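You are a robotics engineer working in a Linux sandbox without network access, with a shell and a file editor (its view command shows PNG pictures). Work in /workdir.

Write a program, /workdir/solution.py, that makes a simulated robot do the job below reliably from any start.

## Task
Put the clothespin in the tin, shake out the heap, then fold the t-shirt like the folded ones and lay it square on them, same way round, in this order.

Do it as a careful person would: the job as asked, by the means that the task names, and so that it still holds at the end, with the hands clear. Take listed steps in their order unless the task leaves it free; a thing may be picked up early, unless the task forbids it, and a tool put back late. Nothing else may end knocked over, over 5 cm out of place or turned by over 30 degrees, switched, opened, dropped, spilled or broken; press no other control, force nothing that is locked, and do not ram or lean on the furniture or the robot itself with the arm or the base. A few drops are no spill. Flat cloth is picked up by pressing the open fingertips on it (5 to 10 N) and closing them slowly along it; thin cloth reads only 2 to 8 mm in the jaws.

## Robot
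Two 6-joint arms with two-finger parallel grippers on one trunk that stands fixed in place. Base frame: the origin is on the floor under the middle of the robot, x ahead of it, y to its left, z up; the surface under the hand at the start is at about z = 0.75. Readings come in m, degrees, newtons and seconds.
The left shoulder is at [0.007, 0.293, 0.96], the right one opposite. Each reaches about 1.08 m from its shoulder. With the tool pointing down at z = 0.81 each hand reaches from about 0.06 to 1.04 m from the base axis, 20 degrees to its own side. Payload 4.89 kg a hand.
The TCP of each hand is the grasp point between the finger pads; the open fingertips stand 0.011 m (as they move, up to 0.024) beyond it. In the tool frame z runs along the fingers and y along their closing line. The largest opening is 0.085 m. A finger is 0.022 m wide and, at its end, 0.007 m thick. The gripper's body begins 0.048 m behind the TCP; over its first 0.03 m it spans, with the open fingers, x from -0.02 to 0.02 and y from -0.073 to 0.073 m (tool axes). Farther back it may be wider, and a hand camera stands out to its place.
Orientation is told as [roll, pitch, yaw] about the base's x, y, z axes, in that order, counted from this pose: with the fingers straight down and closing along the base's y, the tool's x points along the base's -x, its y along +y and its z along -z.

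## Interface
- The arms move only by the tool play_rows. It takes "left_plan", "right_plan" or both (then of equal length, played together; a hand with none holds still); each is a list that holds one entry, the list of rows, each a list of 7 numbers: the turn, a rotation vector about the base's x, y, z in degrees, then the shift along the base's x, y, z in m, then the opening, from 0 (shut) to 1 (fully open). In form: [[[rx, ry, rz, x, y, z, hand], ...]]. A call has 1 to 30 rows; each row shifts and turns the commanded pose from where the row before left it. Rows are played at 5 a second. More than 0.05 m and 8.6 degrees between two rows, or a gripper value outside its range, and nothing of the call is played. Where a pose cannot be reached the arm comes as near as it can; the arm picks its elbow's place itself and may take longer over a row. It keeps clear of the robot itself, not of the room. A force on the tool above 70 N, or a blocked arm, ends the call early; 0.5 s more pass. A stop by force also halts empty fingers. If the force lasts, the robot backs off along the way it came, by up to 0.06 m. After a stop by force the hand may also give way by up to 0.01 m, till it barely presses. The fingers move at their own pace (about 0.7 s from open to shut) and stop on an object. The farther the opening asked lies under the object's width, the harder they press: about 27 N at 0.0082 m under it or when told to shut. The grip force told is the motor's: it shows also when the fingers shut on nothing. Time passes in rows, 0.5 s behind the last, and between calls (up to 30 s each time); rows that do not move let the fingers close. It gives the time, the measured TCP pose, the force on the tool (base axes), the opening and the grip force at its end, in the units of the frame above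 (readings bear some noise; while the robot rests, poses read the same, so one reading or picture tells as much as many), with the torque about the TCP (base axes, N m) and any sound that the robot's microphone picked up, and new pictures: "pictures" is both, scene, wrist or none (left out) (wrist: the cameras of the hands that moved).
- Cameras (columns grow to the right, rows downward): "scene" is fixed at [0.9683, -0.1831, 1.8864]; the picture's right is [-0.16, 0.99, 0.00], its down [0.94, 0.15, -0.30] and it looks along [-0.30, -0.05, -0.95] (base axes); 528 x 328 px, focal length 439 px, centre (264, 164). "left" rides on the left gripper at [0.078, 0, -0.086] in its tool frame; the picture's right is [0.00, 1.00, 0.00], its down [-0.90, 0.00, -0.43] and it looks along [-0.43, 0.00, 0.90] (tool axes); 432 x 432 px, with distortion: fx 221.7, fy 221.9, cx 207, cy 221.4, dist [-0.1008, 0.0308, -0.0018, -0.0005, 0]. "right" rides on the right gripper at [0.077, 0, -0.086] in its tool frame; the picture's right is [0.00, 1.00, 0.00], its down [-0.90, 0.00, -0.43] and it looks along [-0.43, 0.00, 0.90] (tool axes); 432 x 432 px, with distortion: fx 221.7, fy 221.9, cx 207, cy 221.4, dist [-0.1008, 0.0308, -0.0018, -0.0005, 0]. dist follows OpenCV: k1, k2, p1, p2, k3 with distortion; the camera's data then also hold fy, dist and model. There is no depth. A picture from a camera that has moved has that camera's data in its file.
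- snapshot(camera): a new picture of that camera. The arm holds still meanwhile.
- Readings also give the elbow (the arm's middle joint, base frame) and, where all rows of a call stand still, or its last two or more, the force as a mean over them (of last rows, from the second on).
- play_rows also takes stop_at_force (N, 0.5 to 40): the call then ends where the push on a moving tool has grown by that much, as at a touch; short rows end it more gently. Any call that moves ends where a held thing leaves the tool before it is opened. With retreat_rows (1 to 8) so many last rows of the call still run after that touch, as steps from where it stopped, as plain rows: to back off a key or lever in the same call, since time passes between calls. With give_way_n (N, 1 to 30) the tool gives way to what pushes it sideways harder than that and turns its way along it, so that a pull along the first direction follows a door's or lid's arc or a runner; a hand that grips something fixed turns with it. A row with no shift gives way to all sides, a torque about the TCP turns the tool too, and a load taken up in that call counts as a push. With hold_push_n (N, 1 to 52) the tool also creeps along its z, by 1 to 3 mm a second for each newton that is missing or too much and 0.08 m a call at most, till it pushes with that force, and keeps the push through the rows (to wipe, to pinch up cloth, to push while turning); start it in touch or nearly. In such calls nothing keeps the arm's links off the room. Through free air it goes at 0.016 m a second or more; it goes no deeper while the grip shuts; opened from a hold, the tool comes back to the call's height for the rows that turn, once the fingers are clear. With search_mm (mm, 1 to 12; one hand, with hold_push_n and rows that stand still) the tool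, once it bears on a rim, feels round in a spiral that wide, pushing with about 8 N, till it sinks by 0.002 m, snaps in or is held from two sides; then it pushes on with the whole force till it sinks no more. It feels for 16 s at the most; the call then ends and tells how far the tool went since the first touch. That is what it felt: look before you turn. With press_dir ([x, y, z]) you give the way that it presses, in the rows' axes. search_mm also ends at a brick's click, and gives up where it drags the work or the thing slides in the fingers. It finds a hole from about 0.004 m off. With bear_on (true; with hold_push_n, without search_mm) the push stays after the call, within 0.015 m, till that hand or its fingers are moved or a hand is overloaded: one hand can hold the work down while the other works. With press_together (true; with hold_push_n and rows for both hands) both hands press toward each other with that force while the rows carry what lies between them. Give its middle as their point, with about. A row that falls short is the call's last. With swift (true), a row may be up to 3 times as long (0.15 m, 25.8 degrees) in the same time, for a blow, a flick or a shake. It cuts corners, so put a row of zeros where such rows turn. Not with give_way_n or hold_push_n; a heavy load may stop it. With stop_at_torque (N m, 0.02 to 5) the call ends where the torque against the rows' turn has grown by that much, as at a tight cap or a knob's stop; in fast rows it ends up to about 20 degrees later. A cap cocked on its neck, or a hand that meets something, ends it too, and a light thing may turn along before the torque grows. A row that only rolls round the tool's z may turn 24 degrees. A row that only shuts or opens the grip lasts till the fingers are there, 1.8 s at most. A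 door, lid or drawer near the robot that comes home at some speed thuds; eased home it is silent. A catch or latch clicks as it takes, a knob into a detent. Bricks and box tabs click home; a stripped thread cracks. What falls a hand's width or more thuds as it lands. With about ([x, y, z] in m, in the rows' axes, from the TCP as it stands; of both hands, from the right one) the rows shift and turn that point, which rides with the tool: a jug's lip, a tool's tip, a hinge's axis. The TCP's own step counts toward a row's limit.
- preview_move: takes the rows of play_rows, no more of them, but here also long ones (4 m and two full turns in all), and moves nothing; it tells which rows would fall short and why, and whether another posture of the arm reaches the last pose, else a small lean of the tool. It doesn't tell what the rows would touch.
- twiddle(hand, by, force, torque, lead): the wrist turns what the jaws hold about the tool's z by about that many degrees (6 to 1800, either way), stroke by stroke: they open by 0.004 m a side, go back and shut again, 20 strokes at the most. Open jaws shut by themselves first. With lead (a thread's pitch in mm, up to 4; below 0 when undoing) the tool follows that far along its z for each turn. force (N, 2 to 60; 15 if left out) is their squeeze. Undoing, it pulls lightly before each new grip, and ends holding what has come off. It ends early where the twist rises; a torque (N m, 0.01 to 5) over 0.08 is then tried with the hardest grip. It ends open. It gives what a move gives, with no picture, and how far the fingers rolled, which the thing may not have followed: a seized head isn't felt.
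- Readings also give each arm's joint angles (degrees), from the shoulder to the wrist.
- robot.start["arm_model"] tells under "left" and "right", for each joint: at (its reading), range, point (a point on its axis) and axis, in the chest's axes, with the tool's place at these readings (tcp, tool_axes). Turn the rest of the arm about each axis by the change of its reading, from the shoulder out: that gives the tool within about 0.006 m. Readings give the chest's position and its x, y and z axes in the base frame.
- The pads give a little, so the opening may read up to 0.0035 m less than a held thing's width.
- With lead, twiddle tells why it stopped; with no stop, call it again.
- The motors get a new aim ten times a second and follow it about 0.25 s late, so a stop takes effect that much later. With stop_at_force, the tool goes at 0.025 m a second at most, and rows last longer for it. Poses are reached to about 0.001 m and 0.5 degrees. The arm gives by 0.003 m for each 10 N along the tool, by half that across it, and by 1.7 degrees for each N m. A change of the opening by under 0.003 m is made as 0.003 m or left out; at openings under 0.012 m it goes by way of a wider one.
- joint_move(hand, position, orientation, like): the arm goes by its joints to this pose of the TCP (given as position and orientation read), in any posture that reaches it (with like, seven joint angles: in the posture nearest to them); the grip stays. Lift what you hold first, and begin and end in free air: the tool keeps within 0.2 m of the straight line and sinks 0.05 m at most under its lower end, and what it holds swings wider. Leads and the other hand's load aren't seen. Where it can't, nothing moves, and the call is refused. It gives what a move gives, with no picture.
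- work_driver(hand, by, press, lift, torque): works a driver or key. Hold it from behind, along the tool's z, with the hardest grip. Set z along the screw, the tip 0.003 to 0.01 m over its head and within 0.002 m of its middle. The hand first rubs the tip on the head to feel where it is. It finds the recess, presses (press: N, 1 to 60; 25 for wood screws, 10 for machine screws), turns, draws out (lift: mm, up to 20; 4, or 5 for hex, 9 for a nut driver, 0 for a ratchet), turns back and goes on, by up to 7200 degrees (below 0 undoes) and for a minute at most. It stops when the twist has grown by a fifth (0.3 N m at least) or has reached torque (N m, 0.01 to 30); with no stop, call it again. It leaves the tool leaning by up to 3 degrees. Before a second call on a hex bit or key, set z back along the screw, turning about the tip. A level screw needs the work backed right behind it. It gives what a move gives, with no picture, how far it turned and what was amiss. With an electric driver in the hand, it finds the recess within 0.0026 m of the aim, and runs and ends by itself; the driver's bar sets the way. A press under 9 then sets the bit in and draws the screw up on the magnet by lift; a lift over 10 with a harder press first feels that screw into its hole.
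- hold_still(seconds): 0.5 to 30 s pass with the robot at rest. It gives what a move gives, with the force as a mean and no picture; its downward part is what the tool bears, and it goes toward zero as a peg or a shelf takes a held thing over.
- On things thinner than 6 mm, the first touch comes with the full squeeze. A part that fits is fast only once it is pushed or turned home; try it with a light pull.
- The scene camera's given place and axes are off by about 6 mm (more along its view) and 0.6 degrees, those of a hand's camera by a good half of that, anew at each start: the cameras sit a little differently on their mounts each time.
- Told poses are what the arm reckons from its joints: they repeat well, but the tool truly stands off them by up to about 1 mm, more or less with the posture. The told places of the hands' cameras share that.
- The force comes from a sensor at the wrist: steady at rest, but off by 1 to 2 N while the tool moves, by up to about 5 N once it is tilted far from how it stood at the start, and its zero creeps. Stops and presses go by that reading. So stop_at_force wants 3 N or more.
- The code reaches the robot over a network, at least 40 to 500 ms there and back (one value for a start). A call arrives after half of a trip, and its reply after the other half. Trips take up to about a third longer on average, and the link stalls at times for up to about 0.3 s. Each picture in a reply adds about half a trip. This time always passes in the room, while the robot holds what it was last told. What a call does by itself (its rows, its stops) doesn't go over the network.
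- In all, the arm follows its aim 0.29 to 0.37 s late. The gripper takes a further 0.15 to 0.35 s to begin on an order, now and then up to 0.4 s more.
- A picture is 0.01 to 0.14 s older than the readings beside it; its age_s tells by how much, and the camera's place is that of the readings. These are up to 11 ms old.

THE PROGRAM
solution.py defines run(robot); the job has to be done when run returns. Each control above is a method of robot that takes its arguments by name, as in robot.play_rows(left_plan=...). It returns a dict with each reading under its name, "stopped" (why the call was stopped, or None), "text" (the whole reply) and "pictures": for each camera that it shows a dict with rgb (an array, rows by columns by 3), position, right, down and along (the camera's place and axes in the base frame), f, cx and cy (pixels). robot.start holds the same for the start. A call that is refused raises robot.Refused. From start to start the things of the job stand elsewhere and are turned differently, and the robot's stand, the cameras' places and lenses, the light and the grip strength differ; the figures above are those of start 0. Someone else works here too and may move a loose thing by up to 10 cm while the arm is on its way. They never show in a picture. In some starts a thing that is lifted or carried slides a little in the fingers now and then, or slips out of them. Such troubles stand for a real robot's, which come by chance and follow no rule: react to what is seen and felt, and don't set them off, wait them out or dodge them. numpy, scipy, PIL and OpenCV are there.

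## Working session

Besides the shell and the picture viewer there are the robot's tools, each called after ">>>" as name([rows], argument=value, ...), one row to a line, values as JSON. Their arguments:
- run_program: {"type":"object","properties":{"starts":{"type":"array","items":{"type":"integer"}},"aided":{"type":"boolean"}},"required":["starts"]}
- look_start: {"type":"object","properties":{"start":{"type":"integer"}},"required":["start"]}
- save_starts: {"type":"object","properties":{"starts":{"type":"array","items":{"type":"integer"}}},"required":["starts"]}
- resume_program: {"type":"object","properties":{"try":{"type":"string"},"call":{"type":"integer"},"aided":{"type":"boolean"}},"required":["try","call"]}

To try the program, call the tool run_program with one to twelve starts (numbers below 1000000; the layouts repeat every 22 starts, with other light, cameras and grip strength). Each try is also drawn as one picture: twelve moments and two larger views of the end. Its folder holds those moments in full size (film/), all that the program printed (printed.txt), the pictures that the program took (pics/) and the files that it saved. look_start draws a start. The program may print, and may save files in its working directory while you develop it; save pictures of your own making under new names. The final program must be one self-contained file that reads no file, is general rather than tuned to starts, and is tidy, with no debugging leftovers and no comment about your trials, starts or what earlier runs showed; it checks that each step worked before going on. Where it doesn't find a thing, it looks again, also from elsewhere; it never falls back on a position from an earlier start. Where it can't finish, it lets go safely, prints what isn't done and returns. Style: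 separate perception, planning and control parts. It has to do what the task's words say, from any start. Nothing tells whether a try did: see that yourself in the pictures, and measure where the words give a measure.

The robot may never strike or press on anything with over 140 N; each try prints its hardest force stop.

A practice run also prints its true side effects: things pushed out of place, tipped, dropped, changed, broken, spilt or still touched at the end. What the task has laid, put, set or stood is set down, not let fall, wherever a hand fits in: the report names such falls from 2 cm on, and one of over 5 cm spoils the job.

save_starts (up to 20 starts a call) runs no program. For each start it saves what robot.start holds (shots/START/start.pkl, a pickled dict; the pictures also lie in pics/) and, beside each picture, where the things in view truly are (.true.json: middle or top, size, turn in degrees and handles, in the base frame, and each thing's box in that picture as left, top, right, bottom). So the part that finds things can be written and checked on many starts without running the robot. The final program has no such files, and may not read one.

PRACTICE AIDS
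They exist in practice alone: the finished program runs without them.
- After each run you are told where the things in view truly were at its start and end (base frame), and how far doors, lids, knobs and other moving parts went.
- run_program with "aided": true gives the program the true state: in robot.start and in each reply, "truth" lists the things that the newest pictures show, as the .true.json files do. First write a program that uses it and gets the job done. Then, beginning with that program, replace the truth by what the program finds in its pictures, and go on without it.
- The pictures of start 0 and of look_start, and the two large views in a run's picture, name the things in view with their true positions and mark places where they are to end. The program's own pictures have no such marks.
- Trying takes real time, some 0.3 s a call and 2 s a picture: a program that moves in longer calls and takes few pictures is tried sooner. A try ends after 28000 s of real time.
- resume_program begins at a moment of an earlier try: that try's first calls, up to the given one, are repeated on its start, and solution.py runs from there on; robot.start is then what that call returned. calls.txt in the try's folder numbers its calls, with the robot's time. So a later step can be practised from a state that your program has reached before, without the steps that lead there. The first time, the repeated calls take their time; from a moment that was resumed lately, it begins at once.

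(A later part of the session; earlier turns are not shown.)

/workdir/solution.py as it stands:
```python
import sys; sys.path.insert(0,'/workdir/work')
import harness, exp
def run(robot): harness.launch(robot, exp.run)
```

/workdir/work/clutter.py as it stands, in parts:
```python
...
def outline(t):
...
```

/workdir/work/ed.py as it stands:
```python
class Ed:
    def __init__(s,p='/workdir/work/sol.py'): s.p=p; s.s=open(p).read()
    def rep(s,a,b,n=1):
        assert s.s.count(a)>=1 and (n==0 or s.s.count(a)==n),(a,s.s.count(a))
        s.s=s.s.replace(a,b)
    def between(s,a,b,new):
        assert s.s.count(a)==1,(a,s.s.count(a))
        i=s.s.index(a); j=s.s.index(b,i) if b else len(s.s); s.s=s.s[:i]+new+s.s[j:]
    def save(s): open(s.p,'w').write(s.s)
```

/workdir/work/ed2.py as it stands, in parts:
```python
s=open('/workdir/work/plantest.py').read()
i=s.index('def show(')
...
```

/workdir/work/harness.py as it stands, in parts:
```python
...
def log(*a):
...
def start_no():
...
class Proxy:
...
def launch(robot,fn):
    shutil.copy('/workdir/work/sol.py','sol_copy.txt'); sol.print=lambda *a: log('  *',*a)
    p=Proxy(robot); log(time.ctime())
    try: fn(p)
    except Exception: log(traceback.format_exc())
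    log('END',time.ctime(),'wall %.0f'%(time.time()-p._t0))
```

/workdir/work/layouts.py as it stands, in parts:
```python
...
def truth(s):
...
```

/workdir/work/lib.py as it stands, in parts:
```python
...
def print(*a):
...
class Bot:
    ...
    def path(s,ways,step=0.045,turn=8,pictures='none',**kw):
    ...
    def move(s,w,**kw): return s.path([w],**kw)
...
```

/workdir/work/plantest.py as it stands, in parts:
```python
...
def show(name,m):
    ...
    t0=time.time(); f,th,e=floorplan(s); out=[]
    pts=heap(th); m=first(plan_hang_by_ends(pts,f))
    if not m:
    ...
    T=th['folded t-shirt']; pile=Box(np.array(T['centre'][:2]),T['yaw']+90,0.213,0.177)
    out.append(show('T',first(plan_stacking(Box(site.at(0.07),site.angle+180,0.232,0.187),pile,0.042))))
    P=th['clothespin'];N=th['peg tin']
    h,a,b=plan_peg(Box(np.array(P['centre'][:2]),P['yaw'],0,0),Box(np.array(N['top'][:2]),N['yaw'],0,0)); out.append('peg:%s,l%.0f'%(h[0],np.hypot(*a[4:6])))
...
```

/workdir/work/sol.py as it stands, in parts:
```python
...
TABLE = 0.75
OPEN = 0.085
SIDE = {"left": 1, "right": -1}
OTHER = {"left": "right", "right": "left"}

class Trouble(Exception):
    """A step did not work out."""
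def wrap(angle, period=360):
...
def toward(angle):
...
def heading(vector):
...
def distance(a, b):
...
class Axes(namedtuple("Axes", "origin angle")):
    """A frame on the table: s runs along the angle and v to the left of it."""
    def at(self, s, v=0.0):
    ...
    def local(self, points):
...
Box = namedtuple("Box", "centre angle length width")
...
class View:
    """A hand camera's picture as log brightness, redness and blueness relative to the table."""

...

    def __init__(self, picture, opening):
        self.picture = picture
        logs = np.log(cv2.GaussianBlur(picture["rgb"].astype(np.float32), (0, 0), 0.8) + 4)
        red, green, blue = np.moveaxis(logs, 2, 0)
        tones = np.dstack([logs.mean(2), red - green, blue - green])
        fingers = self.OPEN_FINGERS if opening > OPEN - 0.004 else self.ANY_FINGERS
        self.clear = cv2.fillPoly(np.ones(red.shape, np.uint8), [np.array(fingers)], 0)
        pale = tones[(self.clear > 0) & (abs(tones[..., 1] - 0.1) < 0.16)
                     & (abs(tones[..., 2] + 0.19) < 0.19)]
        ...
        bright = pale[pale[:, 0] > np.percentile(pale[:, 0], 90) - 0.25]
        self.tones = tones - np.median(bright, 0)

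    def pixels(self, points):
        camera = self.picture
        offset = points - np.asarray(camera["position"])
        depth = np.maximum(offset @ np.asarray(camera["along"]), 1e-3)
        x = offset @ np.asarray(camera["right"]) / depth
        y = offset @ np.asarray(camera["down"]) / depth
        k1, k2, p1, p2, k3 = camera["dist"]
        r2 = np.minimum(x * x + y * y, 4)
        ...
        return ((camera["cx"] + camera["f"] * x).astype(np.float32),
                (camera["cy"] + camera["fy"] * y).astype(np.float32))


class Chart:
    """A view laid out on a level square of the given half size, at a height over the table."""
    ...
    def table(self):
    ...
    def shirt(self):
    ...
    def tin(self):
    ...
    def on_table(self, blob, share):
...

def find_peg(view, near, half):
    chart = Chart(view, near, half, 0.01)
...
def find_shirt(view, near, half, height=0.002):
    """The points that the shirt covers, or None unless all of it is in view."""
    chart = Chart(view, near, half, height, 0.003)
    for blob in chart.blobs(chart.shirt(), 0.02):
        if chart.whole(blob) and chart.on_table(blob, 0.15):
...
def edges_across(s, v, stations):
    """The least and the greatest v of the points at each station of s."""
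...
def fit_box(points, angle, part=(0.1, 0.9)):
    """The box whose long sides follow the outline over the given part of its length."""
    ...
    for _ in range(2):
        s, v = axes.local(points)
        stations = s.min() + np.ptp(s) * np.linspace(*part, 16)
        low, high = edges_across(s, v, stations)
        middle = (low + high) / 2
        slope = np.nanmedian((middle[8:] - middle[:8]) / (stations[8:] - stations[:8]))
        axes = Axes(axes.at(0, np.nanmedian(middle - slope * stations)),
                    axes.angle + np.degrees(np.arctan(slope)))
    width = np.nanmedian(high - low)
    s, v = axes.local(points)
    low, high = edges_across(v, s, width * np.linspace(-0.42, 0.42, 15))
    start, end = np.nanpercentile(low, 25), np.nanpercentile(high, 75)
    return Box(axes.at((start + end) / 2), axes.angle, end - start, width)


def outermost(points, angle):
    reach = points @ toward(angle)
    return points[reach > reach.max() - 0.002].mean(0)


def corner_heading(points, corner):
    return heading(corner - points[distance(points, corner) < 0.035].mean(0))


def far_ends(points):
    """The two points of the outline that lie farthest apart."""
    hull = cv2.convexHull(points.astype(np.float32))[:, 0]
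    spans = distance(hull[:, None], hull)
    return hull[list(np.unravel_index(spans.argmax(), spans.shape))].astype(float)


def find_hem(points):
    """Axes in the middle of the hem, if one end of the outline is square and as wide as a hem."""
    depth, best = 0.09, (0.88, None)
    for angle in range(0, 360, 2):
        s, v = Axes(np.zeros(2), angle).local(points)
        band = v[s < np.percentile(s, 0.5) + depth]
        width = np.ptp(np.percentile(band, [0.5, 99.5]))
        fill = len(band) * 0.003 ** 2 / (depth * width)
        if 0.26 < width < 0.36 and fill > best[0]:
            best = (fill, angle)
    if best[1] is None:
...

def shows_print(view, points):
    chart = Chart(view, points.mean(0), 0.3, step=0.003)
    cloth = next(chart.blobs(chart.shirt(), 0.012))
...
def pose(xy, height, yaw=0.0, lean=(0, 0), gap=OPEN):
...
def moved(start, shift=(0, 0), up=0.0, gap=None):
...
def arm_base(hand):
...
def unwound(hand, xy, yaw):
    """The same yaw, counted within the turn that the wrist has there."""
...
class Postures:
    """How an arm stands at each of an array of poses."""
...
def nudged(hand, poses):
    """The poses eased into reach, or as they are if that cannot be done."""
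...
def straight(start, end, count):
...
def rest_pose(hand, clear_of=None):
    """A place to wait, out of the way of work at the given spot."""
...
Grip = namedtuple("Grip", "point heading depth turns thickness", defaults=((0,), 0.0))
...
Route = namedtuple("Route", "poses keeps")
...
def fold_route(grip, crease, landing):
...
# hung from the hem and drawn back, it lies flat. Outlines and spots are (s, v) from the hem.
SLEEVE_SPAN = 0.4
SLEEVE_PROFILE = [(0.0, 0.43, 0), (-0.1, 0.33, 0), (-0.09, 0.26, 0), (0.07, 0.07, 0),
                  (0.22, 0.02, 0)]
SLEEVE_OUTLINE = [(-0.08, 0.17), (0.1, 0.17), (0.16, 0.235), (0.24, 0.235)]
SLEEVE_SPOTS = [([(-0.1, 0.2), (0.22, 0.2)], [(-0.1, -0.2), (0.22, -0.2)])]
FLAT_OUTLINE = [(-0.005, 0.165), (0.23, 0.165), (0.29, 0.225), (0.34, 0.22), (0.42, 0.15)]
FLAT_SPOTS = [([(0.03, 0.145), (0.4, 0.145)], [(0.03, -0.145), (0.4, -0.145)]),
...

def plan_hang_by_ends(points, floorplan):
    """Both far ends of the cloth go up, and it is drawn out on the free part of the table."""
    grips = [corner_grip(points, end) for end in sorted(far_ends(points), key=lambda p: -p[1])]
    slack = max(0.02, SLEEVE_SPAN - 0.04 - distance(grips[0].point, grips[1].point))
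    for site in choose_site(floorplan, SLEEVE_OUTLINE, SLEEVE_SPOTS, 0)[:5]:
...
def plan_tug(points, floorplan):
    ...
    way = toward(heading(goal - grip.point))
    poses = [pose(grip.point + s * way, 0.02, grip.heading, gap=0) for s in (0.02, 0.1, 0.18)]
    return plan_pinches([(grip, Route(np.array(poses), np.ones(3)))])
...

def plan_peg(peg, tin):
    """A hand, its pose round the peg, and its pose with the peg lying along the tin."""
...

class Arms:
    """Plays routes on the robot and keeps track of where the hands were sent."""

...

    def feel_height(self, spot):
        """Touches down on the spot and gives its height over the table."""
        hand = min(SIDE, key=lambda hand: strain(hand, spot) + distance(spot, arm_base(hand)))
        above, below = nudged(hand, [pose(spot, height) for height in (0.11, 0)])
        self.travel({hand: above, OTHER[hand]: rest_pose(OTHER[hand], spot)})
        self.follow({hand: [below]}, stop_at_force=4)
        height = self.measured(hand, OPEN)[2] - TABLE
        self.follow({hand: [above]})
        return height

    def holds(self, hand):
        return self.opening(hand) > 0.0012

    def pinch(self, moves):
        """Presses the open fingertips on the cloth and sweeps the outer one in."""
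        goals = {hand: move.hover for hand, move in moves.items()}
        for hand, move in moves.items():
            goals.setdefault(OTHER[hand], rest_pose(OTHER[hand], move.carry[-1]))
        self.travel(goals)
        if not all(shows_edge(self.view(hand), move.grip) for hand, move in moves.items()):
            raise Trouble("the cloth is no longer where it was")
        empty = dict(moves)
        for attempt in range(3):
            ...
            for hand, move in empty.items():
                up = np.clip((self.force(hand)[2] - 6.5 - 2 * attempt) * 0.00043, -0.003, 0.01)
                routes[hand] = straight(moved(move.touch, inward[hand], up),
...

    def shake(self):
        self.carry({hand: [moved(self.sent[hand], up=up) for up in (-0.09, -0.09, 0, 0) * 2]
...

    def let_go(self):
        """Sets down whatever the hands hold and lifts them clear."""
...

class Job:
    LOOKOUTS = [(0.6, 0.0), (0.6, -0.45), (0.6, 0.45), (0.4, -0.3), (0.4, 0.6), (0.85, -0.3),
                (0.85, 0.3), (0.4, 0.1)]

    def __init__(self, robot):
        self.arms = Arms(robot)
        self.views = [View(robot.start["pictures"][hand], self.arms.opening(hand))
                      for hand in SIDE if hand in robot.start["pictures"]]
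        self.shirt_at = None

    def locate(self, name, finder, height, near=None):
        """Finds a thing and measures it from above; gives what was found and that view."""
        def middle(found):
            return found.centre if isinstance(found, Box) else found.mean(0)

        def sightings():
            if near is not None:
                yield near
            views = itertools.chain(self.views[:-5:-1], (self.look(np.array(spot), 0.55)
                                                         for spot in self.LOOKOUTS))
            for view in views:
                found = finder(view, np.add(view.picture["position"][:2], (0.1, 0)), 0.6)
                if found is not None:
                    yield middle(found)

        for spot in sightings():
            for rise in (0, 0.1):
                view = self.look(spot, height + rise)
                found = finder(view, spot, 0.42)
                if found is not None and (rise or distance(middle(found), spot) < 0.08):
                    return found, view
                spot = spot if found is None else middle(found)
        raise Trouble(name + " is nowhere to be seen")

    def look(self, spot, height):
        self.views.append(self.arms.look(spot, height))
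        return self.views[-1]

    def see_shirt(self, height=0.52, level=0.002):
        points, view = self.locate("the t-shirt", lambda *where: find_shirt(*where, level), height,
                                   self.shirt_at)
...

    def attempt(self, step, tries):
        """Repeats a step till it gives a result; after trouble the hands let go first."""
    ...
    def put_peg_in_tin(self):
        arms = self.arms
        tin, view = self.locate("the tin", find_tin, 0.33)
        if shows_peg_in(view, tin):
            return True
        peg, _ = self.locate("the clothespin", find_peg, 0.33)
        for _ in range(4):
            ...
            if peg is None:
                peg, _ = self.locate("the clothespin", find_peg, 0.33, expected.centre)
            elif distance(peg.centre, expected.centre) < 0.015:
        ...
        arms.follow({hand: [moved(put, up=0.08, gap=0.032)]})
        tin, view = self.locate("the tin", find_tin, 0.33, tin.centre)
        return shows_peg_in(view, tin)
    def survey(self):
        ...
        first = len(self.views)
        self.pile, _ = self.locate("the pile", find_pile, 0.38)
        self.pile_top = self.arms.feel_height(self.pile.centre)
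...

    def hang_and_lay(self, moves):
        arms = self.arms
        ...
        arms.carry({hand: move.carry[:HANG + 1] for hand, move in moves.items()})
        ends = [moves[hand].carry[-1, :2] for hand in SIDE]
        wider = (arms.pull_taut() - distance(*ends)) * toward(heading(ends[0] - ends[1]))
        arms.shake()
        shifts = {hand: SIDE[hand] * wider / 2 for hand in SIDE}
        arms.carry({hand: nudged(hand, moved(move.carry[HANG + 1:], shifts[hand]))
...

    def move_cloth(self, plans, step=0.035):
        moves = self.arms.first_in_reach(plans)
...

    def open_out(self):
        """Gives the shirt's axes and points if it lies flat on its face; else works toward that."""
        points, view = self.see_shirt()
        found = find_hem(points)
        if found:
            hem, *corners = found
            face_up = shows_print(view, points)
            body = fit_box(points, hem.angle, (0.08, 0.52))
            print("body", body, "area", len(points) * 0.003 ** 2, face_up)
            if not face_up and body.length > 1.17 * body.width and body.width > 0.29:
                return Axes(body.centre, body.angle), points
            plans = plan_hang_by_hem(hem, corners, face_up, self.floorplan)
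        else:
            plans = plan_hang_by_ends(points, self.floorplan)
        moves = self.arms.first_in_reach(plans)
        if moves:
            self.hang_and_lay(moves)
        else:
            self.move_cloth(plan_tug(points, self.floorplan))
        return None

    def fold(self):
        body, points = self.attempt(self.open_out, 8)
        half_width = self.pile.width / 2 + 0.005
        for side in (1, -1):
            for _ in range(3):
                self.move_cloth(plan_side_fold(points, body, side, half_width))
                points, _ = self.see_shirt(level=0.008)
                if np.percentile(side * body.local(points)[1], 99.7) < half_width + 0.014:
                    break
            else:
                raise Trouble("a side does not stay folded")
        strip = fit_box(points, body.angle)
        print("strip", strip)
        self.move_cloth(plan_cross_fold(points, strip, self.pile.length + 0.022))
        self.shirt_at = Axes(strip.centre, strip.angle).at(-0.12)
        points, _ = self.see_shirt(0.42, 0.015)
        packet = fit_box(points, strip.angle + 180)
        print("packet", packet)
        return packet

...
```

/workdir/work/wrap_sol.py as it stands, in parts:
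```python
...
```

```bash
cd /workdir && cp work/sol.py work/sol_v3.py && cat > /tmp/e.py <<'E'
import sys; sys.path.insert(0,'/workdir/work')
from ed import Ed
e=Ed()
# --- views, also of the scene camera
e.rep('''"""A hand camera's picture as log brightness, redness and blueness relative to the table."""''',
      '''"""A picture as log brightness, redness and blueness relative to the table."""''')
e.rep('''    def __init__(self, picture, opening):
        self.picture = picture
''','''    def __init__(self, picture, opening=None):
        """The opening is that of the fingers in a hand camera's picture."""
        self.picture = picture
''')
e.rep('''        fingers = self.OPEN_FINGERS if opening > OPEN - 0.004 else self.ANY_FINGERS
        self.clear = cv2.fillPoly(np.ones(red.shape, np.uint8), [np.array(fingers)], 0)
''','''        self.clear = np.ones(red.shape, np.uint8)
        if opening is not None:
            fingers = self.OPEN_FINGERS if opening > OPEN - 0.004 else self.ANY_FINGERS
            cv2.fillPoly(self.clear, [np.array(fingers)], 0)
''')
e.rep('''        self.tones = tones - np.median(bright, 0)

''','''        self.tones = tones - np.median(bright, 0)

    def middle(self):
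        """The spot on the table that the camera looks at."""
        position, along = np.array(self.picture["position"]), np.array(self.picture["along"])
        return position[:2] + along[:2] * (position[2] - TABLE) / max(-along[2], 0.7)

''')
e.rep('''camera["dist"]''','''camera.get("dist", np.zeros(5))''')
e.rep('''                (camera["cy"] + camera["fy"] * y).astype(np.float32))''','''                (camera["cy"] + camera.get("fy", camera["f"]) * y).astype(np.float32))''')
e.rep('''def find_peg(view, near, half):''','''def glimpses(view, colour, least_area):
    """The middles of the largest patches of a colour on the table, even of half hidden ones."""
    chart = Chart(view, view.middle(), 0.75, 0.02, 0.004)
    blobs = itertools.islice(chart.blobs(colour(chart), least_area), 3)
    return [chart.xy[blob].mean(0) for blob in blobs if chart.on_table(blob, 0.25)]


def find_peg(view, near, half):''')
e.between('def find_hem(points):','def shows_print','''def area(points):
    return len(points) * GRAIN ** 2


def find_hem(points):
    """Axes in the middle of the hem and its corners, if a whole hem ends the outline."""
    depth, best = 0.09, (0.88, None)
    for angle in range(0, 360, 2):
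        s, v = Axes(np.zeros(2), angle).local(points)
        band = v[s < np.percentile(s, 0.5) + depth]
        width = np.ptp(np.percentile(band, [0.5, 99.5]))
        fill = area(band) / (depth * width)
        if 0.29 < width < 0.36 and fill > best[0] and area(points) > 0.07:
            best = (fill, angle)
    angle = best[1]
    if angle is None:
        return None
    band = points[points @ toward(angle) < (points @ toward(angle)).min() + depth]
    left, right = (outermost(band, angle + side * 135) for side in (1, -1))
    return Axes((left + right) / 2, angle), left, right


def lies_flat(points, body, fullness):
    """Whether the outline is that of a whole shirt: long, full and alike on both sides."""
    s, v = Axes(body.centre, body.angle).local(points)
    top = v[s > body.length / 2 - 0.04]
    return (1.23 < body.length / body.width < 1.45 and abs(top.mean()) < 0.035
            and area(points) > fullness * body.length * body.width)


''')
e.rep('''    chart = Chart(view, near, half, height, 0.003)
    for blob in chart.blobs(chart.shirt(), 0.02):''','''    chart = Chart(view, near, half, height, GRAIN)
    for blob in chart.blobs(chart.shirt(), 0.02):''')
e.rep('''    chart = Chart(view, points.mean(0), 0.3, step=0.003)''','''    chart = Chart(view, points.mean(0), 0.3, step=GRAIN)''')
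e.rep('''OPEN = 0.085
''','''OPEN = 0.085
GRAIN = 0.003    # the spacing of the points that stand for the shirt
''')
e.rep('''def area(points):''','''def third_end(points, ends):
    """The point of the outline that lies farthest from the line through the two ends."""
    return points[abs(Axes(ends[0], heading(ends[1] - ends[0])).local(points)[1]).argmax()]


def area(points):''')
# --- planning
e.rep('''SLEEVE_OUTLINE = [(-0.08, 0.17), (0.1, 0.17), (0.16, 0.235), (0.24, 0.235)]''','''SLEEVE_OUTLINE = [(-0.08, 0.17), (0.1, 0.17), (0.16, 0.255), (0.24, 0.255)]''')
e.rep('''FLAT_OUTLINE = [(-0.005, 0.165), ''','''FLAT_OUTLINE = [(-0.015, 0.09), (-0.005, 0.165), ''')
e.rep('''def plan_hang_by_ends(points, floorplan):
    """Both far ends of the cloth go up, and it is drawn out on the free part of the table."""
    grips = [corner_grip(points, end) for end in sorted(far_ends(points), key=lambda p: -p[1])]
''','''def plan_hang_by_ends(points, ends, floorplan):
    """Two ends of the cloth go up, and it is drawn out on the free part of the table."""
    grips = [corner_grip(points, end) for end in sorted(ends, key=lambda end: -end[1])]
''')
e.rep('''for s in (0.02, 0.1, 0.18)]''','''for s in (0.02, 0.14, 0.27)]''')
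e.between('''    s, v = axes.local(points)

    def task(side):''','''def plan_peg''','''    s, v = axes.local(points)
    (low,), (high,) = edges_across(s, v, [strip.length / 2 - 0.045])

    def task(across, turns):
        top = s[abs(v - across) < 0.006].max()
        grip = Grip(axes.at(top - 0.028, across), strip.angle, 0.028, turns, 0.002)
        return grip, fold_route(grip, crease, 0.022)

    yield from plan_pinches([task(min(high, strip.width / 2) - 0.022, (0, 15, 30, 45, 60)),
                             task(max(low, -strip.width / 2) + 0.022, (0, -15, -30, -45, -60))],
                            count=12)
    yield from plan_pinches([task(0, (0, 20, -20, 40, -40))])


def plan_twist(packet, goal):
    """A hand and the poses in which its open fingertips turn the packet round to the goal."""
    turn = 1.04 * wrap(goal.angle - packet.angle)
    options = []
    for hand, flip, by in itertools.product(SIDE, (90, -90), (turn, turn - np.sign(turn) * 374)):
        yaw = unwound(hand, packet.centre, packet.angle + flip)
        start, end = pose(packet.centre, 0, yaw, gap=0.08), pose(goal.origin, 0, yaw + by, gap=0.08)
        poses = np.vstack([start, straight(start, end, 6)])
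        postures = Postures(hand, poses)
        if postures.fits.all() and (abs(np.diff(postures.roll)) < 180).all():
            cost = (abs(by) / 90 + abs(postures.roll).max() / 200
                    + 2 * distance(goal.origin, arm_base(hand)))
            options.append((cost, hand, poses))
    if not options:
        raise Trouble("no hand can turn the folded shirt")
    return min(options, key=lambda option: option[0])[1:]


def plan_swing(packet, goal):
    """One hand takes the packet by an edge and, as a trailer is drawn, swings it to the goal."""
    drawbar, depth = 0.14, 0.04
    source = Axes(packet.centre, packet.angle)
    turn = wrap(goal.angle - packet.angle)
    plans = []
    for by in (turn, turn - np.sign(turn) * 360):
        if abs(by) > 215:
            continue
        if VARIANT[0] == "side":
            side = np.sign(by)
            grip = Grip(source.at(-0.01, side * (packet.width / 2 - depth)),
                        packet.angle + side * 90, depth, (0, 10, -10, 20, -20), 0.002)
            end = goal.at(-0.01, side * (packet.width / 2 - depth + 0.008))
        else:
            grip = Grip(source.at(depth - packet.length / 2), packet.angle + 180, depth,
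                        (0, 10, -10, 20, -20), 0.002)
            end = goal.at(depth - 0.008 - packet.length / 2)
        first = grip.point - (drawbar - 0.008) * toward(grip.heading)
        last = end - (drawbar + 0.02) * toward(grip.heading + by)
        poses = [pose(first + (last - first) * t + drawbar * toward(grip.heading + by * t), 0.022,
                      grip.heading + by * t, gap=0) for t in np.linspace(0, 1, 9)]
        poses.append(pose(end, 0.018, grip.heading + by, gap=0))
        plans.append(plan_pinches([(grip, Route(np.array(poses), np.ones(len(poses))))]))
    return heapq.merge(*plans, key=lambda plan: plan[0])


# The packet is peeled up by its fold and brushed down on the pile: (s, height, lean) of the grip.
PEEL_PROFILE = [(0.0, 0.04, 5), (0.02, 0.1, 8), (0.07, 0.18, 8), (0.1, 0.27, 8)]
STACK_PROFILE = [(0.21, 0.228, 8), (0.21, 0.2, 8), (0.13, 0.15, 8), (0.045, 0.07, 10),
                 (0, 0.02, 25)]
SIDE_PEEL = [(0.0, 0.04, 0), (-0.01, 0.1, 0), (-0.02, 0.18, 0)]
SIDE_STACK = [(0.19, 0.14, 0), (0.11, 0.135, 0), (0.04, 0.09, 0), (0.0, 0.05, 0), (-0.018, 0.022, 0)]
VARIANT = ("twist", "fold")


def plan_stacking(packet, pile, top):
    """One hand lifts the packet by the middle of its fold and lays it on the pile, collar first."""
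    depth = 0.04
    source, target = Axes(packet.centre, packet.angle), Axes(pile.centre, pile.angle)
    if VARIANT[1] == "fold":
        off, inset, peel, stack = 180, packet.length / 2 - depth, PEEL_PROFILE, STACK_PROFILE
    else:
        off = -90 * np.sign(target.local(packet.centre)[1])
        inset, peel, stack = packet.width / 2 - depth, SIDE_PEEL, SIDE_STACK
        source, target = Axes(source.at(-0.01), source.angle), Axes(target.at(-0.01), target.angle)
    a = Axes(source.origin + inset * toward(packet.angle + off), packet.angle + off - 180)
    b = Axes(target.origin + (inset + 0.012) * toward(pile.angle + off),
             a.angle + wrap(pile.angle - packet.angle))
    grip = Grip(a.origin, a.angle + 180, depth, (0, 10, -10, 20, -20), 0.002)
    up, down = ([pose(axes.at(s), level + height, axes.angle + 180, lean * toward(axes.angle), 0)
                 for s, height, lean in profile]
                for axes, level, profile in ((a, 0, peel), (b, top, stack)))
    poses = np.vstack([up, straight(up[-1], down[0], 3), down[1:]])
    return plan_pinches([(grip, Route(poses, np.ones(len(poses))))])


''')
# --- control
e.between('''    def feel_height(self, spot):''','''    def holds''','''    def feel_height(self, spot):
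        """Touches down on the spot and gives its height over the table."""
        poses = np.array([pose(spot, height) for height in (0.11, 0)])
        hand = min(SIDE, key=lambda hand: (not Postures(hand, poses).fits.all(),
                                           distance(spot, arm_base(hand))))
        above, below = nudged(hand, poses)
        self.travel({hand: above, OTHER[hand]: rest_pose(OTHER[hand], spot)})
        self.follow({hand: [below]}, stop_at_force=4)
        height = self.measured(hand, OPEN)[2] - TABLE
        self.follow({hand: [above]})
        return height

    def slide(self, hand, poses):
        """Presses the open fingertips on the cloth and takes it along through the poses."""
        self.travel({hand: moved(poses[0], up=0.08),
                     OTHER[hand]: rest_pose(OTHER[hand], poses[0])})
        self.follow({hand: [moved(poses[0], up=up) for up in (0.02, 0.008, 0.002)]})
        up = 0.002 + np.clip((self.force(hand)[2] - 10) * GIVE, -0.006, 0.015)
        self.follow({hand: moved(poses, up=up)})
        self.follow({hand: [moved(self.sent[hand], up=0.08)]})

''')
e.rep('''(self.force(hand)[2] - 6.5 - 2 * attempt) * 0.00043, ''','''(self.force(hand)[2] - 6.5 - 2 * attempt) * GIVE, ''')
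e.rep('''class Arms:
''','''GIVE = 0.00043    # how far a hand that presses on the table gives for each newton
FLAP = [(0.07, 0), (0.07, 0), (-0.07, 0), (-0.07, 0)] * 3 + [(0, 0)] * 5
BOUNCE = [(0, -0.09), (0, -0.09), (0, 0), (0, 0)] * 2


class Arms:
''')
e.between('''    def shake(self):''','''    def let_go''','''    def shake(self, strokes):
        """Shakes the hanging cloth; the strokes are (forward, upward) from where the hands are."""
        way = toward(heading(self.sent["left"] - self.sent["right"]) - 90)
        self.carry({hand: nudged(hand, [moved(self.sent[hand], s * way, up) for s, up in strokes])
                    for hand in SIDE}, 0.145, turn=22)

''')
# --- job
e.between('''class Job:''','''    def look(self, spot, height):''','''class Job:
    LOOKOUTS = [(0.6, 0.0), (0.6, -0.45), (0.6, 0.45), (0.4, -0.3), (0.4, 0.6), (0.85, -0.3),
                (0.85, 0.3), (0.7, -0.75), (0.7, 0.75), (0.4, 0.1)]

    def __init__(self, robot):
        self.arms = Arms(robot)
        self.views = [View(picture, self.arms.opening(camera) if camera in SIDE else None)
                      for camera, picture in robot.start["pictures"].items()]
        self.shirt_at = None
        self.hangs = 0

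    def locate(self, name, finder, height, near=None, colour=None):
        """Finds a thing and measures it from above; gives what was found and that view."""
        def middle(found):
            return found.centre if isinstance(found, Box) else found.mean(0)

        def sightings():
            if near is not None:
                yield near
            recent = self.views[:-7:-1]
            lookouts = ([self.look(np.array(spot), 0.55)] for spot in self.LOOKOUTS)
            for views in itertools.chain([recent], lookouts):
                for view in views:
                    found = finder(view, view.middle(), 0.7)
                    if found is not None:
                        yield middle(found)
                for view in views if colour else ():
                    yield from (spot for spot in glimpses(view, *colour)
                                if all(distance(spot, other) > 0.1 for other in tried))

        tried = []
        for spot in sightings():
            tried.append(spot)
            for rise in (0, 0.1):
                view = self.look(spot, height + rise)
                found = finder(view, spot, 0.42)
                if found is not None and (rise or distance(middle(found), spot) < 0.08):
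                    return found, view
                spot = spot if found is None else middle(found)
        raise Trouble(name + " is nowhere to be seen")

''')
e.between('''    def see_shirt(''','''    def attempt''','''    def see_peg(self, near=None):
        return self.locate("the clothespin", find_peg, 0.33, near)[0]

    def see_tin(self, near=None):
        return self.locate("the tin", find_tin, 0.33, near, (Chart.tin, 0.003))

    def see_pile(self, near=None):
        return self.locate("the pile", find_pile, 0.38, near, (Chart.pile, 0.012))[0]

    def see_shirt(self, height=0.52, level=0.002):
        points, view = self.locate("the t-shirt", functools.partial(find_shirt, height=level),
                                   height, self.shirt_at, (Chart.shirt, 0.01))
        self.shirt_at = points.mean(0)
        return points, view

''')
e.rep('''self.locate("the tin", find_tin, 0.33)''','''self.see_tin()''')
e.rep('''self.locate("the tin", find_tin, 0.33, tin.centre)''','''self.see_tin(tin.centre)''')
e.rep('''peg, _ = self.locate("the clothespin", find_peg, 0.33)''','''peg = self.see_peg()''')
e.rep('''peg, _ = self.locate("the clothespin", find_peg, 0.33, expected.centre)''','''peg = self.see_peg(expected.centre)''')
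e.rep('''self.pile, _ = self.locate("the pile", find_pile, 0.38)''','''self.pile = self.see_pile()''')
e.rep('''    def hang_and_lay(self, moves):''','''    def hang_and_lay(self, moves, strokes):''')
e.rep('''        arms.shake()
''','''        arms.shake(strokes)
''')
e.between('''    def open_out(self):''',None,'''    def open_out(self):
        """Gives the shirt's axes and points if it lies flat on its face; else works toward that."""
        points, view = self.see_shirt()
        found = find_hem(points)
        if found:
            hem, *corners = found
            body = fit_box(points, hem.angle, (0.08, 0.52))
            face_up = lies_flat(points, body, 0.9) and shows_print(view, points)
            print("body", body, "area", area(points), face_up)
            if not face_up and lies_flat(points, body, 0.98 - 0.01 * max(self.hangs - 2, 0)):
                return Axes(body.centre, body.angle), points
            plans = plan_hang_by_hem(hem, corners, face_up, self.floorplan)
        else:
            print("no hem", area(points))
            ends = far_ends(points)
            if self.hangs >= 2:
                ends[self.hangs % 2] = third_end(points, ends)
            plans = plan_hang_by_ends(points, ends, self.floorplan)
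        moves = self.arms.first_in_reach(plans)
        if moves:
            self.hangs += 1
            self.hang_and_lay(moves, BOUNCE if found else FLAP)
        else:
            self.move_cloth(plan_tug(points, self.floorplan))
        return None

    def fold(self):
        body, points = self.attempt(self.open_out, 8)
        half_width = self.pile.width / 2 + 0.005
        for side in (1, -1):
            for _ in range(3):
                self.move_cloth(plan_side_fold(points, body, side, half_width))
                points, _ = self.see_shirt(level=0.008)
                if np.percentile(side * body.local(points)[1], 99.7) < half_width + 0.014:
                    break
            else:
                raise Trouble("a side does not stay folded")
        strip = fit_box(points, body.angle)
        print("strip", strip)
        self.move_cloth(plan_cross_fold(points, strip, self.pile.length + 0.012))
        self.shirt_at = Axes(strip.centre, strip.angle).at(-0.12)
        return self.see_packet(strip.angle + 180), Axes(strip.centre, strip.angle).at(-0.03)

    def see_packet(self, angle, level=0.0):
        points, _ = self.see_shirt(0.4, level + 0.015)
        packet = fit_box(points, angle)
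        print("packet", packet, "fill", area(points) / packet.length / packet.width)
        return packet

    def stack(self, packet, spot):
        goal = Axes(spot, self.pile.angle)
        if VARIANT[0] == "twist":
            self.arms.slide(*plan_twist(packet, goal))
        else:
            self.move_cloth(plan_swing(packet, goal), 0.03)
        self.shirt_at = spot
        packet = self.see_packet(goal.angle)
        pile = self.see_pile(self.pile.centre)
        print("pile", pile)
        self.move_cloth(plan_stacking(packet, pile, self.pile_top), 0.03)
        self.shirt_at = pile.centre
        self.see_packet(pile.angle, self.pile_top)


def run(robot):
    job = Job(robot)
    job.attempt(job.put_peg_in_tin, 4)
    job.survey()
    job.stack(*job.fold())
    job.arms.travel({hand: rest_pose(hand) for hand in SIDE})
''')
e.save()
e=Ed('/workdir/work/plantest.py')
e.rep("plan_hang_by_ends(pts,f)","plan_hang_by_ends(pts,far_ends(pts),f)")
e.rep("""    out.append(show('T',first(plan_stacking(Box(site.at(0.07),site.angle+180,0.232,0.187),pile,0.042))))
""","""    pk=Box(site.at(0.083),site.angle+180,0.225,0.187); goal=Axes(site.at(0.18),pile.angle)
    try: out.append('tw:'+plan_twist(pk,goal)[0][0])
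    except Trouble: out.append('tw:FAIL')
    for V in (('side','side'),('fold','fold')):
        sol.VARIANT=V; out.append(show('W',first(plan_swing(pk,goal)))); out.append(show('T',first(plan_stacking(pk._replace(centre=goal.origin,angle=goal.angle),pile,0.042))))
""")
e.rep("0.236","0.224")
e.save()
E
python3 /tmp/e.py && (python3 work/plantest.py 0 1 3 4 9 10 > /tmp/a.txt &  python3 work/plantest.py 11 14 16 20 21 > /tmp/b.txt; wait; cat /tmp/a.txt /tmp/b.txt | sed 's/\[ */[/g')
```

```text
0 L1:l+0,l0,e12/r-0,l0,e0 [0.12 -0.52]+5 L2:l+0,l0,e64/r+0,l0,e46 far0.47 [0.04 -0.52]+10 S1:l-0,l0,e23/r+0,l0,e30 S-1:l-30,l28,e30/r+0,l0,e30 X:l+30,l42,e38/r-30,l20,e30 tw:r W:r-10,l0,e0 T:r+0,l0,e0 W:r+0,l0,e0 T:r+0,l0,e25 peg:r,l0 5s
1 L1:l+0,l0,e30/r+0,l0,e0 [0.14 -0.55]+15 L2:l+0,l0,e66/r+0,l0,e26 far0.44 [0.03 -0.46]+5 S1:l+0,l0,e16/r+0,l0,e30 S-1:l-45,l42,e39/r+0,l0,e30 X:r-0,l0,e30 tw:r W:r+0,l0,e0 T:r-0,l0,e0 W:r+0,l0,e0 T:r+0,l0,e25 peg:r,l0 4s
3 L1:l-0,l0,e10/r+0,l0,e9 [0.17 -0.49]-5 L2:l-0,l0,e25/r-0,l0,e15 far0.47 [0.07 -0.58]+10 S1:r-0,l0,e30/l+0,l0,e30 S-1:r-0,l0,e30/l+0,l0,e30 X:l+0,l0,e25/r+0,l0,e23 tw:r W:r-0,l0,e0 T:r+0,l0,e6 W:r+0,l0,e0 T:l+0,l0,e25 peg:r,l0 6s
4 L1:l+0,l0,e19/r+15,l42,e35 [0.24 -0.55]+10 L2:l+0,l0,e15/r+0,l0,e25 far0.47 [0.08 -0.62]+15 S1:r+0,l0,e30/l+0,l0,e30 S-1:r+0,l0,e30/l+0,l0,e30 X:l+0,l0,e25/r+0,l0,e30 tw:l W:l+0,l0,e0 T:l+0,l0,e0 W:l-0,l0,e0 T:l+0,l0,e25 peg:r,l0 5s
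9 tug:l-0,l0,e0 [0.13 -0.47]-15 L2:l+0,l0,e15/r-0,l0,e46 far0.47 [0.04 -0.5 ]+0 S1:r+30,l20,e30/l+15,l20,e30 S-1:r+0,l0,e27/l+0,l0,e30 X:l+0,l0,e20/r-15,l28,e23 tw:l W:l+0,l0,e0 T:l+0,l0,e0 W:l+0,l0,e0 T:l+0,l0,e25 peg:l,l0 5s
10 L1:l+0,l0,e4/r-0,l0,e0 [0.13 -0.53]+5 L2:l+0,l0,e54/r+0,l0,e52 far0.47 [0.05 -0.53]+10 S1:l-0,l0,e30/r+0,l10,e30 S-1:l-15,l10,e30/r+0,l0,e30 X:l+15,l42,e37/r-30,l28,e30 tw:r W:r+0,l0,e0 T:r-0,l0,e0 W:r+0,l0,e0 T:r+0,l0,e25 peg:r,l0 4s
11 L1:l-0,l0,e6/r-0,l0,e0 [0.11 -0.49]-5 L2:l-0,l0,e70/r-0,l0,e64 far0.47 [0.03 -0.52]+5 S1:r+0,l0,e30/l+0,l0,e26 S-1:l+0,l0,e30/r+0,l0,e24 X:l+30,l48,e43/r-30,l42,e38 tw:r W:r+0,l0,e0 T:r+0,l0,e0 W:r+0,l0,e0 T:r+0,l0,e25 peg:r,l0 4s
14 L1:l+0,l0,e0/r+0,l10,e8 [0.23 -0.55]+10 L2:l+0,l0,e25/r+0,l0,e15 far0.47 [0.05 -0.54]+5 S1:r+0,l0,e30/l+0,l0,e30 S-1:l-0,l0,e30/r+0,l0,e30 X:l+0,l0,e30/r+0,l0,e21 tw:r W:r+0,l0,e0 T:r+0,l0,e0 W:r+0,l0,e0 T:r+0,l0,e10 peg:r,l0 5s
16 L1:l+0,l0,e0/r+0,l10,e8 [0.23 -0.53]+5 L2:l+0,l0,e38/r+0,l0,e44 far0.47 [0.05 -0.54]+5 S1:r+0,l0,e30/l+0,l0,e21 S-1:l+0,l0,e30/r+0,l0,e26 X:l+0,l20,e30/r-15,l20,e30 tw:r W:r+0,l0,e0 T:r+0,l0,e0 W:r+0,l0,e0 T:r+0,l0,e25 peg:r,l0 4s
20 tug:l-0,l0,e0 [0.14 -0.46]-15 L2:l+0,l0,e15/r+0,l0,e42 far0.47 [0.04 -0.46]-5 S1:l+0,l0,e25 S-1:l-0,l10,e30/r-0,l0,e27 X:l-0,l0,e18 tw:l W:l+0,l0,e0 T:l-0,l0,e0 W:l+0,l0,e0 T:l+0,l0,e25 peg:l,l0 7s
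21 L1:l-0,l0,e0/r+0,l0,e0 [0.14 -0.49]+20 L2:l+0,l0,e30/r+0,l0,e25 far0.47 [0.04 -0.49]+0 S1:l+0,l0,e30/r+0,l0,e30 S-1:l+0,l0,e30/r+0,l0,e30 X:l+0,l10,e30/r+0,l0,e30 tw:r W:r+0,l0,e0 T:r-0,l0,e0 W:r+0,l0,e0 T:r+0,l0,e23 peg:r,l0 4s
```

```bash
cd /workdir && grep -h "pull_taut" runs/033_start1{43,19,40}/log.txt | cut -c1-260 | head -12; grep -h "hang_and_lay" runs/033_start143/log.txt | cut -c1-230 | head -24
```

```text
#44 77.0 w36 n4 pull_taut<hang_and_lay<open_out L [0.702, 0.154, 1.204] [0, 0, 0] F[-0.2, -3.2, 0.4] o0.0029 R [0.7, -0.344, 1.203] [0, 0, 0] F[-0.5, 3.1, 0.6] o0.0020 STOP stopped in row 4 (right hand): the force on the tool changed by as much as was asked; t
#45 78.0 w7 n1 carry<pull_taut<hang_and_lay L [0.701, 0.146, 1.204] [0, 0, 0] F[-0.2, -1.3, 0.0] o0.0029 R [0.702, -0.335, 1.204] [0, 0, 0] F[-0.7, 0.9, 0.2] o0.0020 
#58 105.8 w10 n3 pull_taut<hang_and_lay<open_out L [0.887, 0.069, 1.23] [-29, 15, 91] F[-0.1, -3.3, 1.0] o0.0023 R [0.915, -0.249, 1.23] [-26, -4, 96] F[-1.7, 3.0, 0.0] o0.0032 STOP stopped in row 1 (right hand): the force on the tool changed by as much as was
#59 106.8 w4 n1 carry<pull_taut<hang_and_lay L [0.888, 0.059, 1.23] [-29, 15, 91] F[0.0, -0.3, 0.5] o0.0023 R [0.915, -0.24, 1.232] [-26, -3, 96] F[-1.9, 0.0, -0.5] o0.0032 
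#75 153.8 w32 n3 pull_taut<hang_and_lay<open_out L [0.678, 0.604, 1.233] [0, 0, 90] F[-0.2, -3.8, -0.5] o0.0037 R [0.668, 0.098, 1.23] [-19, -18, 93] F[-0.6, 3.6, 0.9] o0.0030 STOP stopped in row 3 (right hand): the force on the tool changed by as much as was 
#76 154.8 w5 n1 carry<pull_taut<hang_and_lay L [0.677, 0.594, 1.234] [0, 0, 90] F[-0.4, -2.1, -0.4] o0.0037 R [0.668, 0.108, 1.231] [-19, -18, 93] F[-0.6, 0.9, 1.4] o0.0030 
#89 187.8 w11 n3 pull_taut<hang_and_lay<open_out L [0.48, 0.441, 1.234] [0, 0, -85] F[0.5, -3.7, -0.4] o0.0033 R [0.507, 0.135, 1.234] [0, 0, -85] F[-0.5, 3.0, -0.1] o0.0030 STOP stopped in row 1 (right hand): the force on the tool changed by as much as was as
#90 188.8 w5 n1 carry<pull_taut<hang_and_lay L [0.481, 0.432, 1.234] [0, 0, -85] F[0.3, -0.7, -0.6] o0.0033 R [0.507, 0.144, 1.234] [0, 0, -85] F[-0.1, 0.3, -0.1] o0.0030 
#109 222.5 w16 n3 pull_taut<hang_and_lay<open_out L [0.678, 0.506, 1.234] [0, 0, -90] F[-0.1, -3.6, -0.6] o0.0041 R [0.669, 0.196, 1.231] [19, 20, -86] F[-0.7, 3.1, 1.2] o0.0041 STOP stopped in row 1 (left hand): the force on the tool changed by as much as was
#110 223.5 w8 n1 carry<pull_taut<hang_and_lay L [0.677, 0.497, 1.234] [0, 0, -90] F[0.2, -0.9, -0.9] o0.0041 R [0.669, 0.206, 1.23] [18, 19, -86] F[-1.1, -0.3, 1.2] o0.0041 
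#44 88.3 w50 n4 pull_taut<hang_and_lay<open_out L [0.507, 0.124, 1.203] [0, 0, 0] F[0.2, -3.9, -0.3] o0.0029 R [0.508, -0.368, 1.203] [2, 1, 0] F[0.3, 3.0, -0.4] o0.0021 STOP stopped in row 4 (right hand): the force on the tool changed by as much as was asked;
#45 89.5 w7 n1 carry<pull_taut<hang_and_lay L [0.507, 0.114, 1.203] [0, 0, 0] F[-0.2, -1.2, -0.3] o0.0029 R [0.508, -0.359, 1.204] [2, 1, 0] F[-0.7, 1.1, -1.0] o0.0021 
#38 61.6 w2 n9 travel<pinch<hang_and_lay L [0.804, 0.304, 0.852] [0, 0, -76] F[-0.6, 0.3, 0.7] o0.0524 R [0.64, 0.143, 0.852] [0, 0, -43] F[-0.4, -0.3, 0.2] o0.0524 
#39 snapshot {'camera': 'left'} view<pinch<hang_and_lay
#40 snapshot {'camera': 'right'} view<pinch<hang_and_lay
#41 64.0 w6 n4 pinch<hang_and_lay<open_out L [0.804, 0.304, 0.774] [0, 0, -76] F[-0.4, -0.5, 4.2] o0.0527 R [0.64, 0.143, 0.775] [1, 0, -42] F[-0.3, 0.1, 6.0] o0.0533 
#42 65.5 w11 n3 pinch<hang_and_lay<open_out L [0.778, 0.298, 0.778] [0, 0, -76] F[1.2, 0.3, 4.2] o0.0029 R [0.657, 0.162, 0.78] [1, 0, -42] F[-1.6, -2.0, 6.4] o0.0020 
#43 70.1 w34 n18 carry<hang_and_lay<open_out L [0.701, 0.016, 1.204] [0, 0, 0] F[-0.5, 0.7, 0.0] o0.0029 R [0.701, -0.205, 1.203] [0, 0, 0] F[-0.2, 0.2, -0.2] o0.0020 
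#44 77.0 w36 n4 pull_taut<hang_and_lay<open_out L [0.702, 0.154, 1.204] [0, 0, 0] F[-0.2, -3.2, 0.4] o0.0029 R [0.7, -0.344, 1.203] [0, 0, 0] F[-0.5, 3.1, 0.6] o0.0020 STOP stopped in row 4 (right hand): the force on the tool chan
#45 78.0 w7 n1 carry<pull_taut<hang_and_lay L [0.701, 0.146, 1.204] [0, 0, 0] F[-0.2, -1.3, 0.0] o0.0029 R [0.702, -0.335, 1.204] [0, 0, 0] F[-0.7, 0.9, 0.2] o0.0020 
#46 80.6 w18 n8 carry<shake<hang_and_lay L [0.701, 0.146, 1.204] [0, 0, 0] F[-0.2, -0.7, 1.1] o0.0029 R [0.701, -0.335, 1.204] [0, 0, 0] F[-0.3, 1.3, 0.1] o0.0020 
#47 84.5 w21 n15 carry<hang_and_lay<open_out L [0.921, 0.146, 0.794] [-1, -2, 0] F[-0.6, -2.1, 0.6] o0.0029 R [0.923, -0.334, 0.794] [0, 0, 0] F[-0.4, 0.9, 1.0] o0.0020 
#48 86.5 w10 n6 hang_and_lay<open_out L [0.949, 0.148, 0.89] [-3, -10, 0] F[-0.3, 0.4, 0.5] o0.0389 R [0.951, -0.336, 0.891] [0, 0, 0] F[-0.3, -0.3, 0.0] o0.0389 
#52 94.8 w2 n9 travel<pinch<hang_and_lay L [0.69, 0.081, 0.85] [0, 0, 88] F[0.1, 0.5, -0.1] o0.0464 R [0.678, -0.196, 0.851] [0, 0, 88] F[-0.1, 0.0, -0.1] o0.0464 
#53 snapshot {'camera': 'left'} view<pinch<hang_and_lay
#54 snapshot {'camera': 'right'} view<pinch<hang_and_lay
#55 97.2 w4 n4 pinch<hang_and_lay<open_out L [0.689, 0.082, 0.774] [-1, 0, 88] F[-0.5, 0.3, 4.1] o0.0464 R [0.679, -0.196, 0.774] [0, 0, 88] F[-0.6, -0.2, 6.9] o0.0468 
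#56 98.6 w8 n3 pinch<hang_and_lay<open_out L [0.712, 0.081, 0.776] [0, 0, 88] F[-1.8, 0.0, 5.5] o0.0023 R [0.701, -0.196, 0.777] [0, 0, 88] F[-2.3, -0.1, 5.9] o0.0032 
#57 103.5 w27 n16 carry<hang_and_lay<open_out L [0.89, 0.042, 1.23] [-29, 15, 91] F[-0.6, 0.1, 1.0] o0.0023 R [0.913, -0.223, 1.231] [-26, -3, 96] F[-2.0, 0.0, -0.5] o0.0032 
#58 105.8 w10 n3 pull_taut<hang_and_lay<open_out L [0.887, 0.069, 1.23] [-29, 15, 91] F[-0.1, -3.3, 1.0] o0.0023 R [0.915, -0.249, 1.23] [-26, -4, 96] F[-1.7, 3.0, 0.0] o0.0032 STOP stopped in row 1 (right hand): the force on the 
#59 106.8 w4 n1 carry<pull_taut<hang_and_lay L [0.888, 0.059, 1.23] [-29, 15, 91] F[0.0, -0.3, 0.5] o0.0023 R [0.915, -0.24, 1.232] [-26, -3, 96] F[-1.9, 0.0, -0.5] o0.0032 
#60 109.4 w14 n8 carry<shake<hang_and_lay L [0.888, 0.059, 1.231] [-29, 15, 91] F[-0.5, -0.6, 1.0] o0.0023 R [0.915, -0.24, 1.232] [-26, -3, 96] F[-1.6, 0.6, -0.9] o0.0032 
#61 114.9 w34 n22 carry<hang_and_lay<open_out L [0.621, 0.029, 0.785] [-25, 0, 95] F[0.5, -0.5, 1.8] o0.0023 R [0.646, -0.262, 0.786] [-25, 0, 95] F[-1.7, 0.7, 0.0] o0.0032 
#62 116.9 w9 n6 hang_and_lay<open_out L [0.59, 0.027, 0.885] [-25, 0, 95] F[-0.3, 0.2, 1.0] o0.0331 R [0.616, -0.265, 0.885] [-25, 0, 95] F[-1.1, 0.0, -0.6] o0.0331 
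```

```bash
cd /workdir && cat > /tmp/e.py <<'E'
import sys; sys.path.insert(0,'/workdir/work')
from ed import Ed
e=Ed()
e.rep("SLEEVE_SPAN = 0.4\n","SLEEVE_SPAN = 0.38\n")
e.rep("(0.16, 0.255), (0.24, 0.255)]","(0.16, 0.238), (0.24, 0.238)]")
e.between('''        ends = [moves[hand].carry[-1, :2] for hand in SIDE]''','''    def move_cloth''','''        left, right = (moves[hand].carry[-1, :2] for hand in SIDE)
        taut = arms.pull_taut() - distance(left, right)
        arms.shake(strokes)

        def parted(hand, poses, wider):
            shift = np.multiply.outer(toward(heading(left - right)), SIDE[hand] * wider / 2)
            return nudged(hand, poses + np.pad(shift.T, ((0, 0), (0, 5))))

        lays = {hand: move.carry[HANG + 1:] for hand, move in moves.items()}
        wider = np.full(len(lays["left"]), taut)
        wider[-1] = min(taut, 0.03)
        arms.carry({hand: parted(hand, lay, wider) for hand, lay in lays.items()}, 0.048)
        self.shirt_at = np.mean([lay[[-3, -1], :2] for lay in lays.values()], (0, 1))
        arms.follow({hand: parted(hand, move.leave, wider[-1:]) for hand, move in moves.items()})

''')
e.save()
e=Ed('/workdir/work/harness.py')
e.rep("    p=Proxy(robot); log(time.ctime())\n","""    p=Proxy(robot); log(time.ctime())
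    try:
        for k,v in eval(open('/workdir/work/variants.txt').read()).get(start_no(),{}).items(): setattr(sol,k,v); log('  * set',k,v)
    except FileNotFoundError: pass
""")
e.save()
E
python3 /tmp/e.py
cat > work/variants.txt <<'E'
{133:dict(VARIANT=('twist','fold')), 152:dict(VARIANT=('fold','fold')), 157:dict(VARIANT=('twist','side')), 162:dict(VARIANT=('side','fold')),165:dict(VARIANT=('twist','fold')),141:dict(VARIANT=('side','side'))}
E
cp work/wrap_sol.py solution.py; python3 - <<'E'
import sys; sys.path.insert(0,'/workdir/work')
import sol,pickle,numpy as np
from layouts import *
for s in range(22):
    st=pickle.load(open(f'/workdir/shots/{s}/start.pkl','rb')); th=truth(s)
    v=sol.View(st['pictures']['scene']); out=[]
    for nm,key,fd,col in(('tin','peg tin',sol.find_tin,(sol.Chart.tin,0.003)),('pile','folded t-shirt',sol.find_pile,(sol.Chart.pile,0.012)),('shirt','blue t-shirt',sol.find_shirt,(sol.Chart.shirt,0.01)),('peg','clothespin',sol.find_peg,None)):
        t=th[key]; c=np.array(t.get('centre',t.get('top'))[:2]); f=fd(v,v.middle(),0.7)
        if f is not None: f=f.centre if isinstance(f,sol.Box) else f.mean(0)
        out.append('%s %s %s'%(nm,'-' if f is None else '%.2f'%np.linalg.norm(f-c),['%.2f'%np.linalg.norm(g-c) for g in sol.glimpses(v,*col)] if col else ''))
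    print(s,list(st['pictures']),*out)
E
```

```text
0 ['scene', 'right', 'left'] tin 0.01 ['0.01'] pile 0.01 ['0.01'] shirt 0.01 ['0.02'] peg 0.02 
1 ['scene', 'right', 'left'] tin 0.02 ['0.02'] pile 0.02 ['0.02'] shirt 0.01 ['0.02'] peg 0.02 
2 ['scene', 'right', 'left'] tin 0.02 ['0.02'] pile 0.02 ['0.02'] shirt 0.02 ['0.01'] peg 0.02 
3 ['scene', 'right', 'left'] tin 0.00 ['0.01'] pile 0.00 ['0.01'] shirt 0.01 ['0.00', '0.33'] peg 0.00 
4 ['scene', 'right', 'left'] tin 0.01 ['0.01'] pile 0.01 ['0.01'] shirt 0.00 ['0.01'] peg 0.01 
5 ['scene', 'right', 'left'] tin 0.02 ['0.02'] pile - ['0.07'] shirt 0.02 ['0.02'] peg - 
6 ['scene', 'right', 'left'] tin 0.01 ['0.01'] pile 0.01 ['0.01'] shirt 0.64 ['0.63', '0.01'] peg 0.01 
7 ['scene', 'right', 'left'] tin 0.01 ['0.01'] pile 0.01 ['0.01'] shirt 0.01 ['0.00', '0.59'] peg 0.01 
8 ['scene', 'right', 'left'] tin 0.02 ['0.02'] pile - [] shirt - ['0.04', '0.77', '0.14'] peg 0.02 
9 ['scene', 'right', 'left'] tin 0.01 ['0.01'] pile 0.01 ['0.01'] shirt 0.01 ['0.01', '0.37', '1.13'] peg 0.01 
10 ['scene', 'right', 'left'] tin 0.01 ['0.00'] pile 0.00 ['0.01'] shirt 0.01 ['0.01'] peg 0.01 
11 ['scene', 'right', 'left'] tin 0.01 ['0.01'] pile 0.01 ['0.01'] shirt 0.02 ['0.01'] peg - 
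12 ['scene', 'right', 'left'] tin 0.01 ['0.01'] pile 0.01 ['0.02'] shirt 0.03 ['0.02', '0.62'] peg 0.01 
13 ['scene', 'right', 'left'] tin 0.00 ['0.00'] pile 0.00 ['0.01'] shirt 0.02 ['0.01', '0.23'] peg 0.00 
14 ['scene', 'right', 'left'] tin 0.01 ['0.02'] pile - [] shirt 0.01 ['0.02'] peg - 
15 ['scene', 'right', 'left'] tin 0.00 ['0.00'] pile 0.01 ['0.01'] shirt 0.03 ['0.01', '0.51'] peg 0.00 
16 ['scene', 'right', 'left'] tin 0.02 ['0.02'] pile 0.02 ['0.01'] shirt 0.02 ['0.03'] peg 0.02 
17 ['scene', 'right', 'left'] tin 0.01 ['0.00'] pile 0.01 ['0.01'] shirt 0.03 ['0.02', '0.58'] peg 0.01 
18 ['scene', 'right', 'left'] tin 0.00 ['0.00'] pile 0.00 ['0.01'] shirt 0.92 ['0.91', '0.00'] peg 0.00 
19 ['scene', 'right', 'left'] tin 0.01 ['0.00'] pile - [] shirt 0.74 ['0.01', '0.74'] peg 0.01 
20 ['scene', 'right', 'left'] tin 0.00 ['0.01'] pile 0.00 ['0.01'] shirt 0.06 ['0.06'] peg 0.01 
21 ['scene', 'right', 'left'] tin 0.00 ['0.00'] pile 0.00 ['0.00'] shirt 0.01 ['0.00'] peg 0.00 
```

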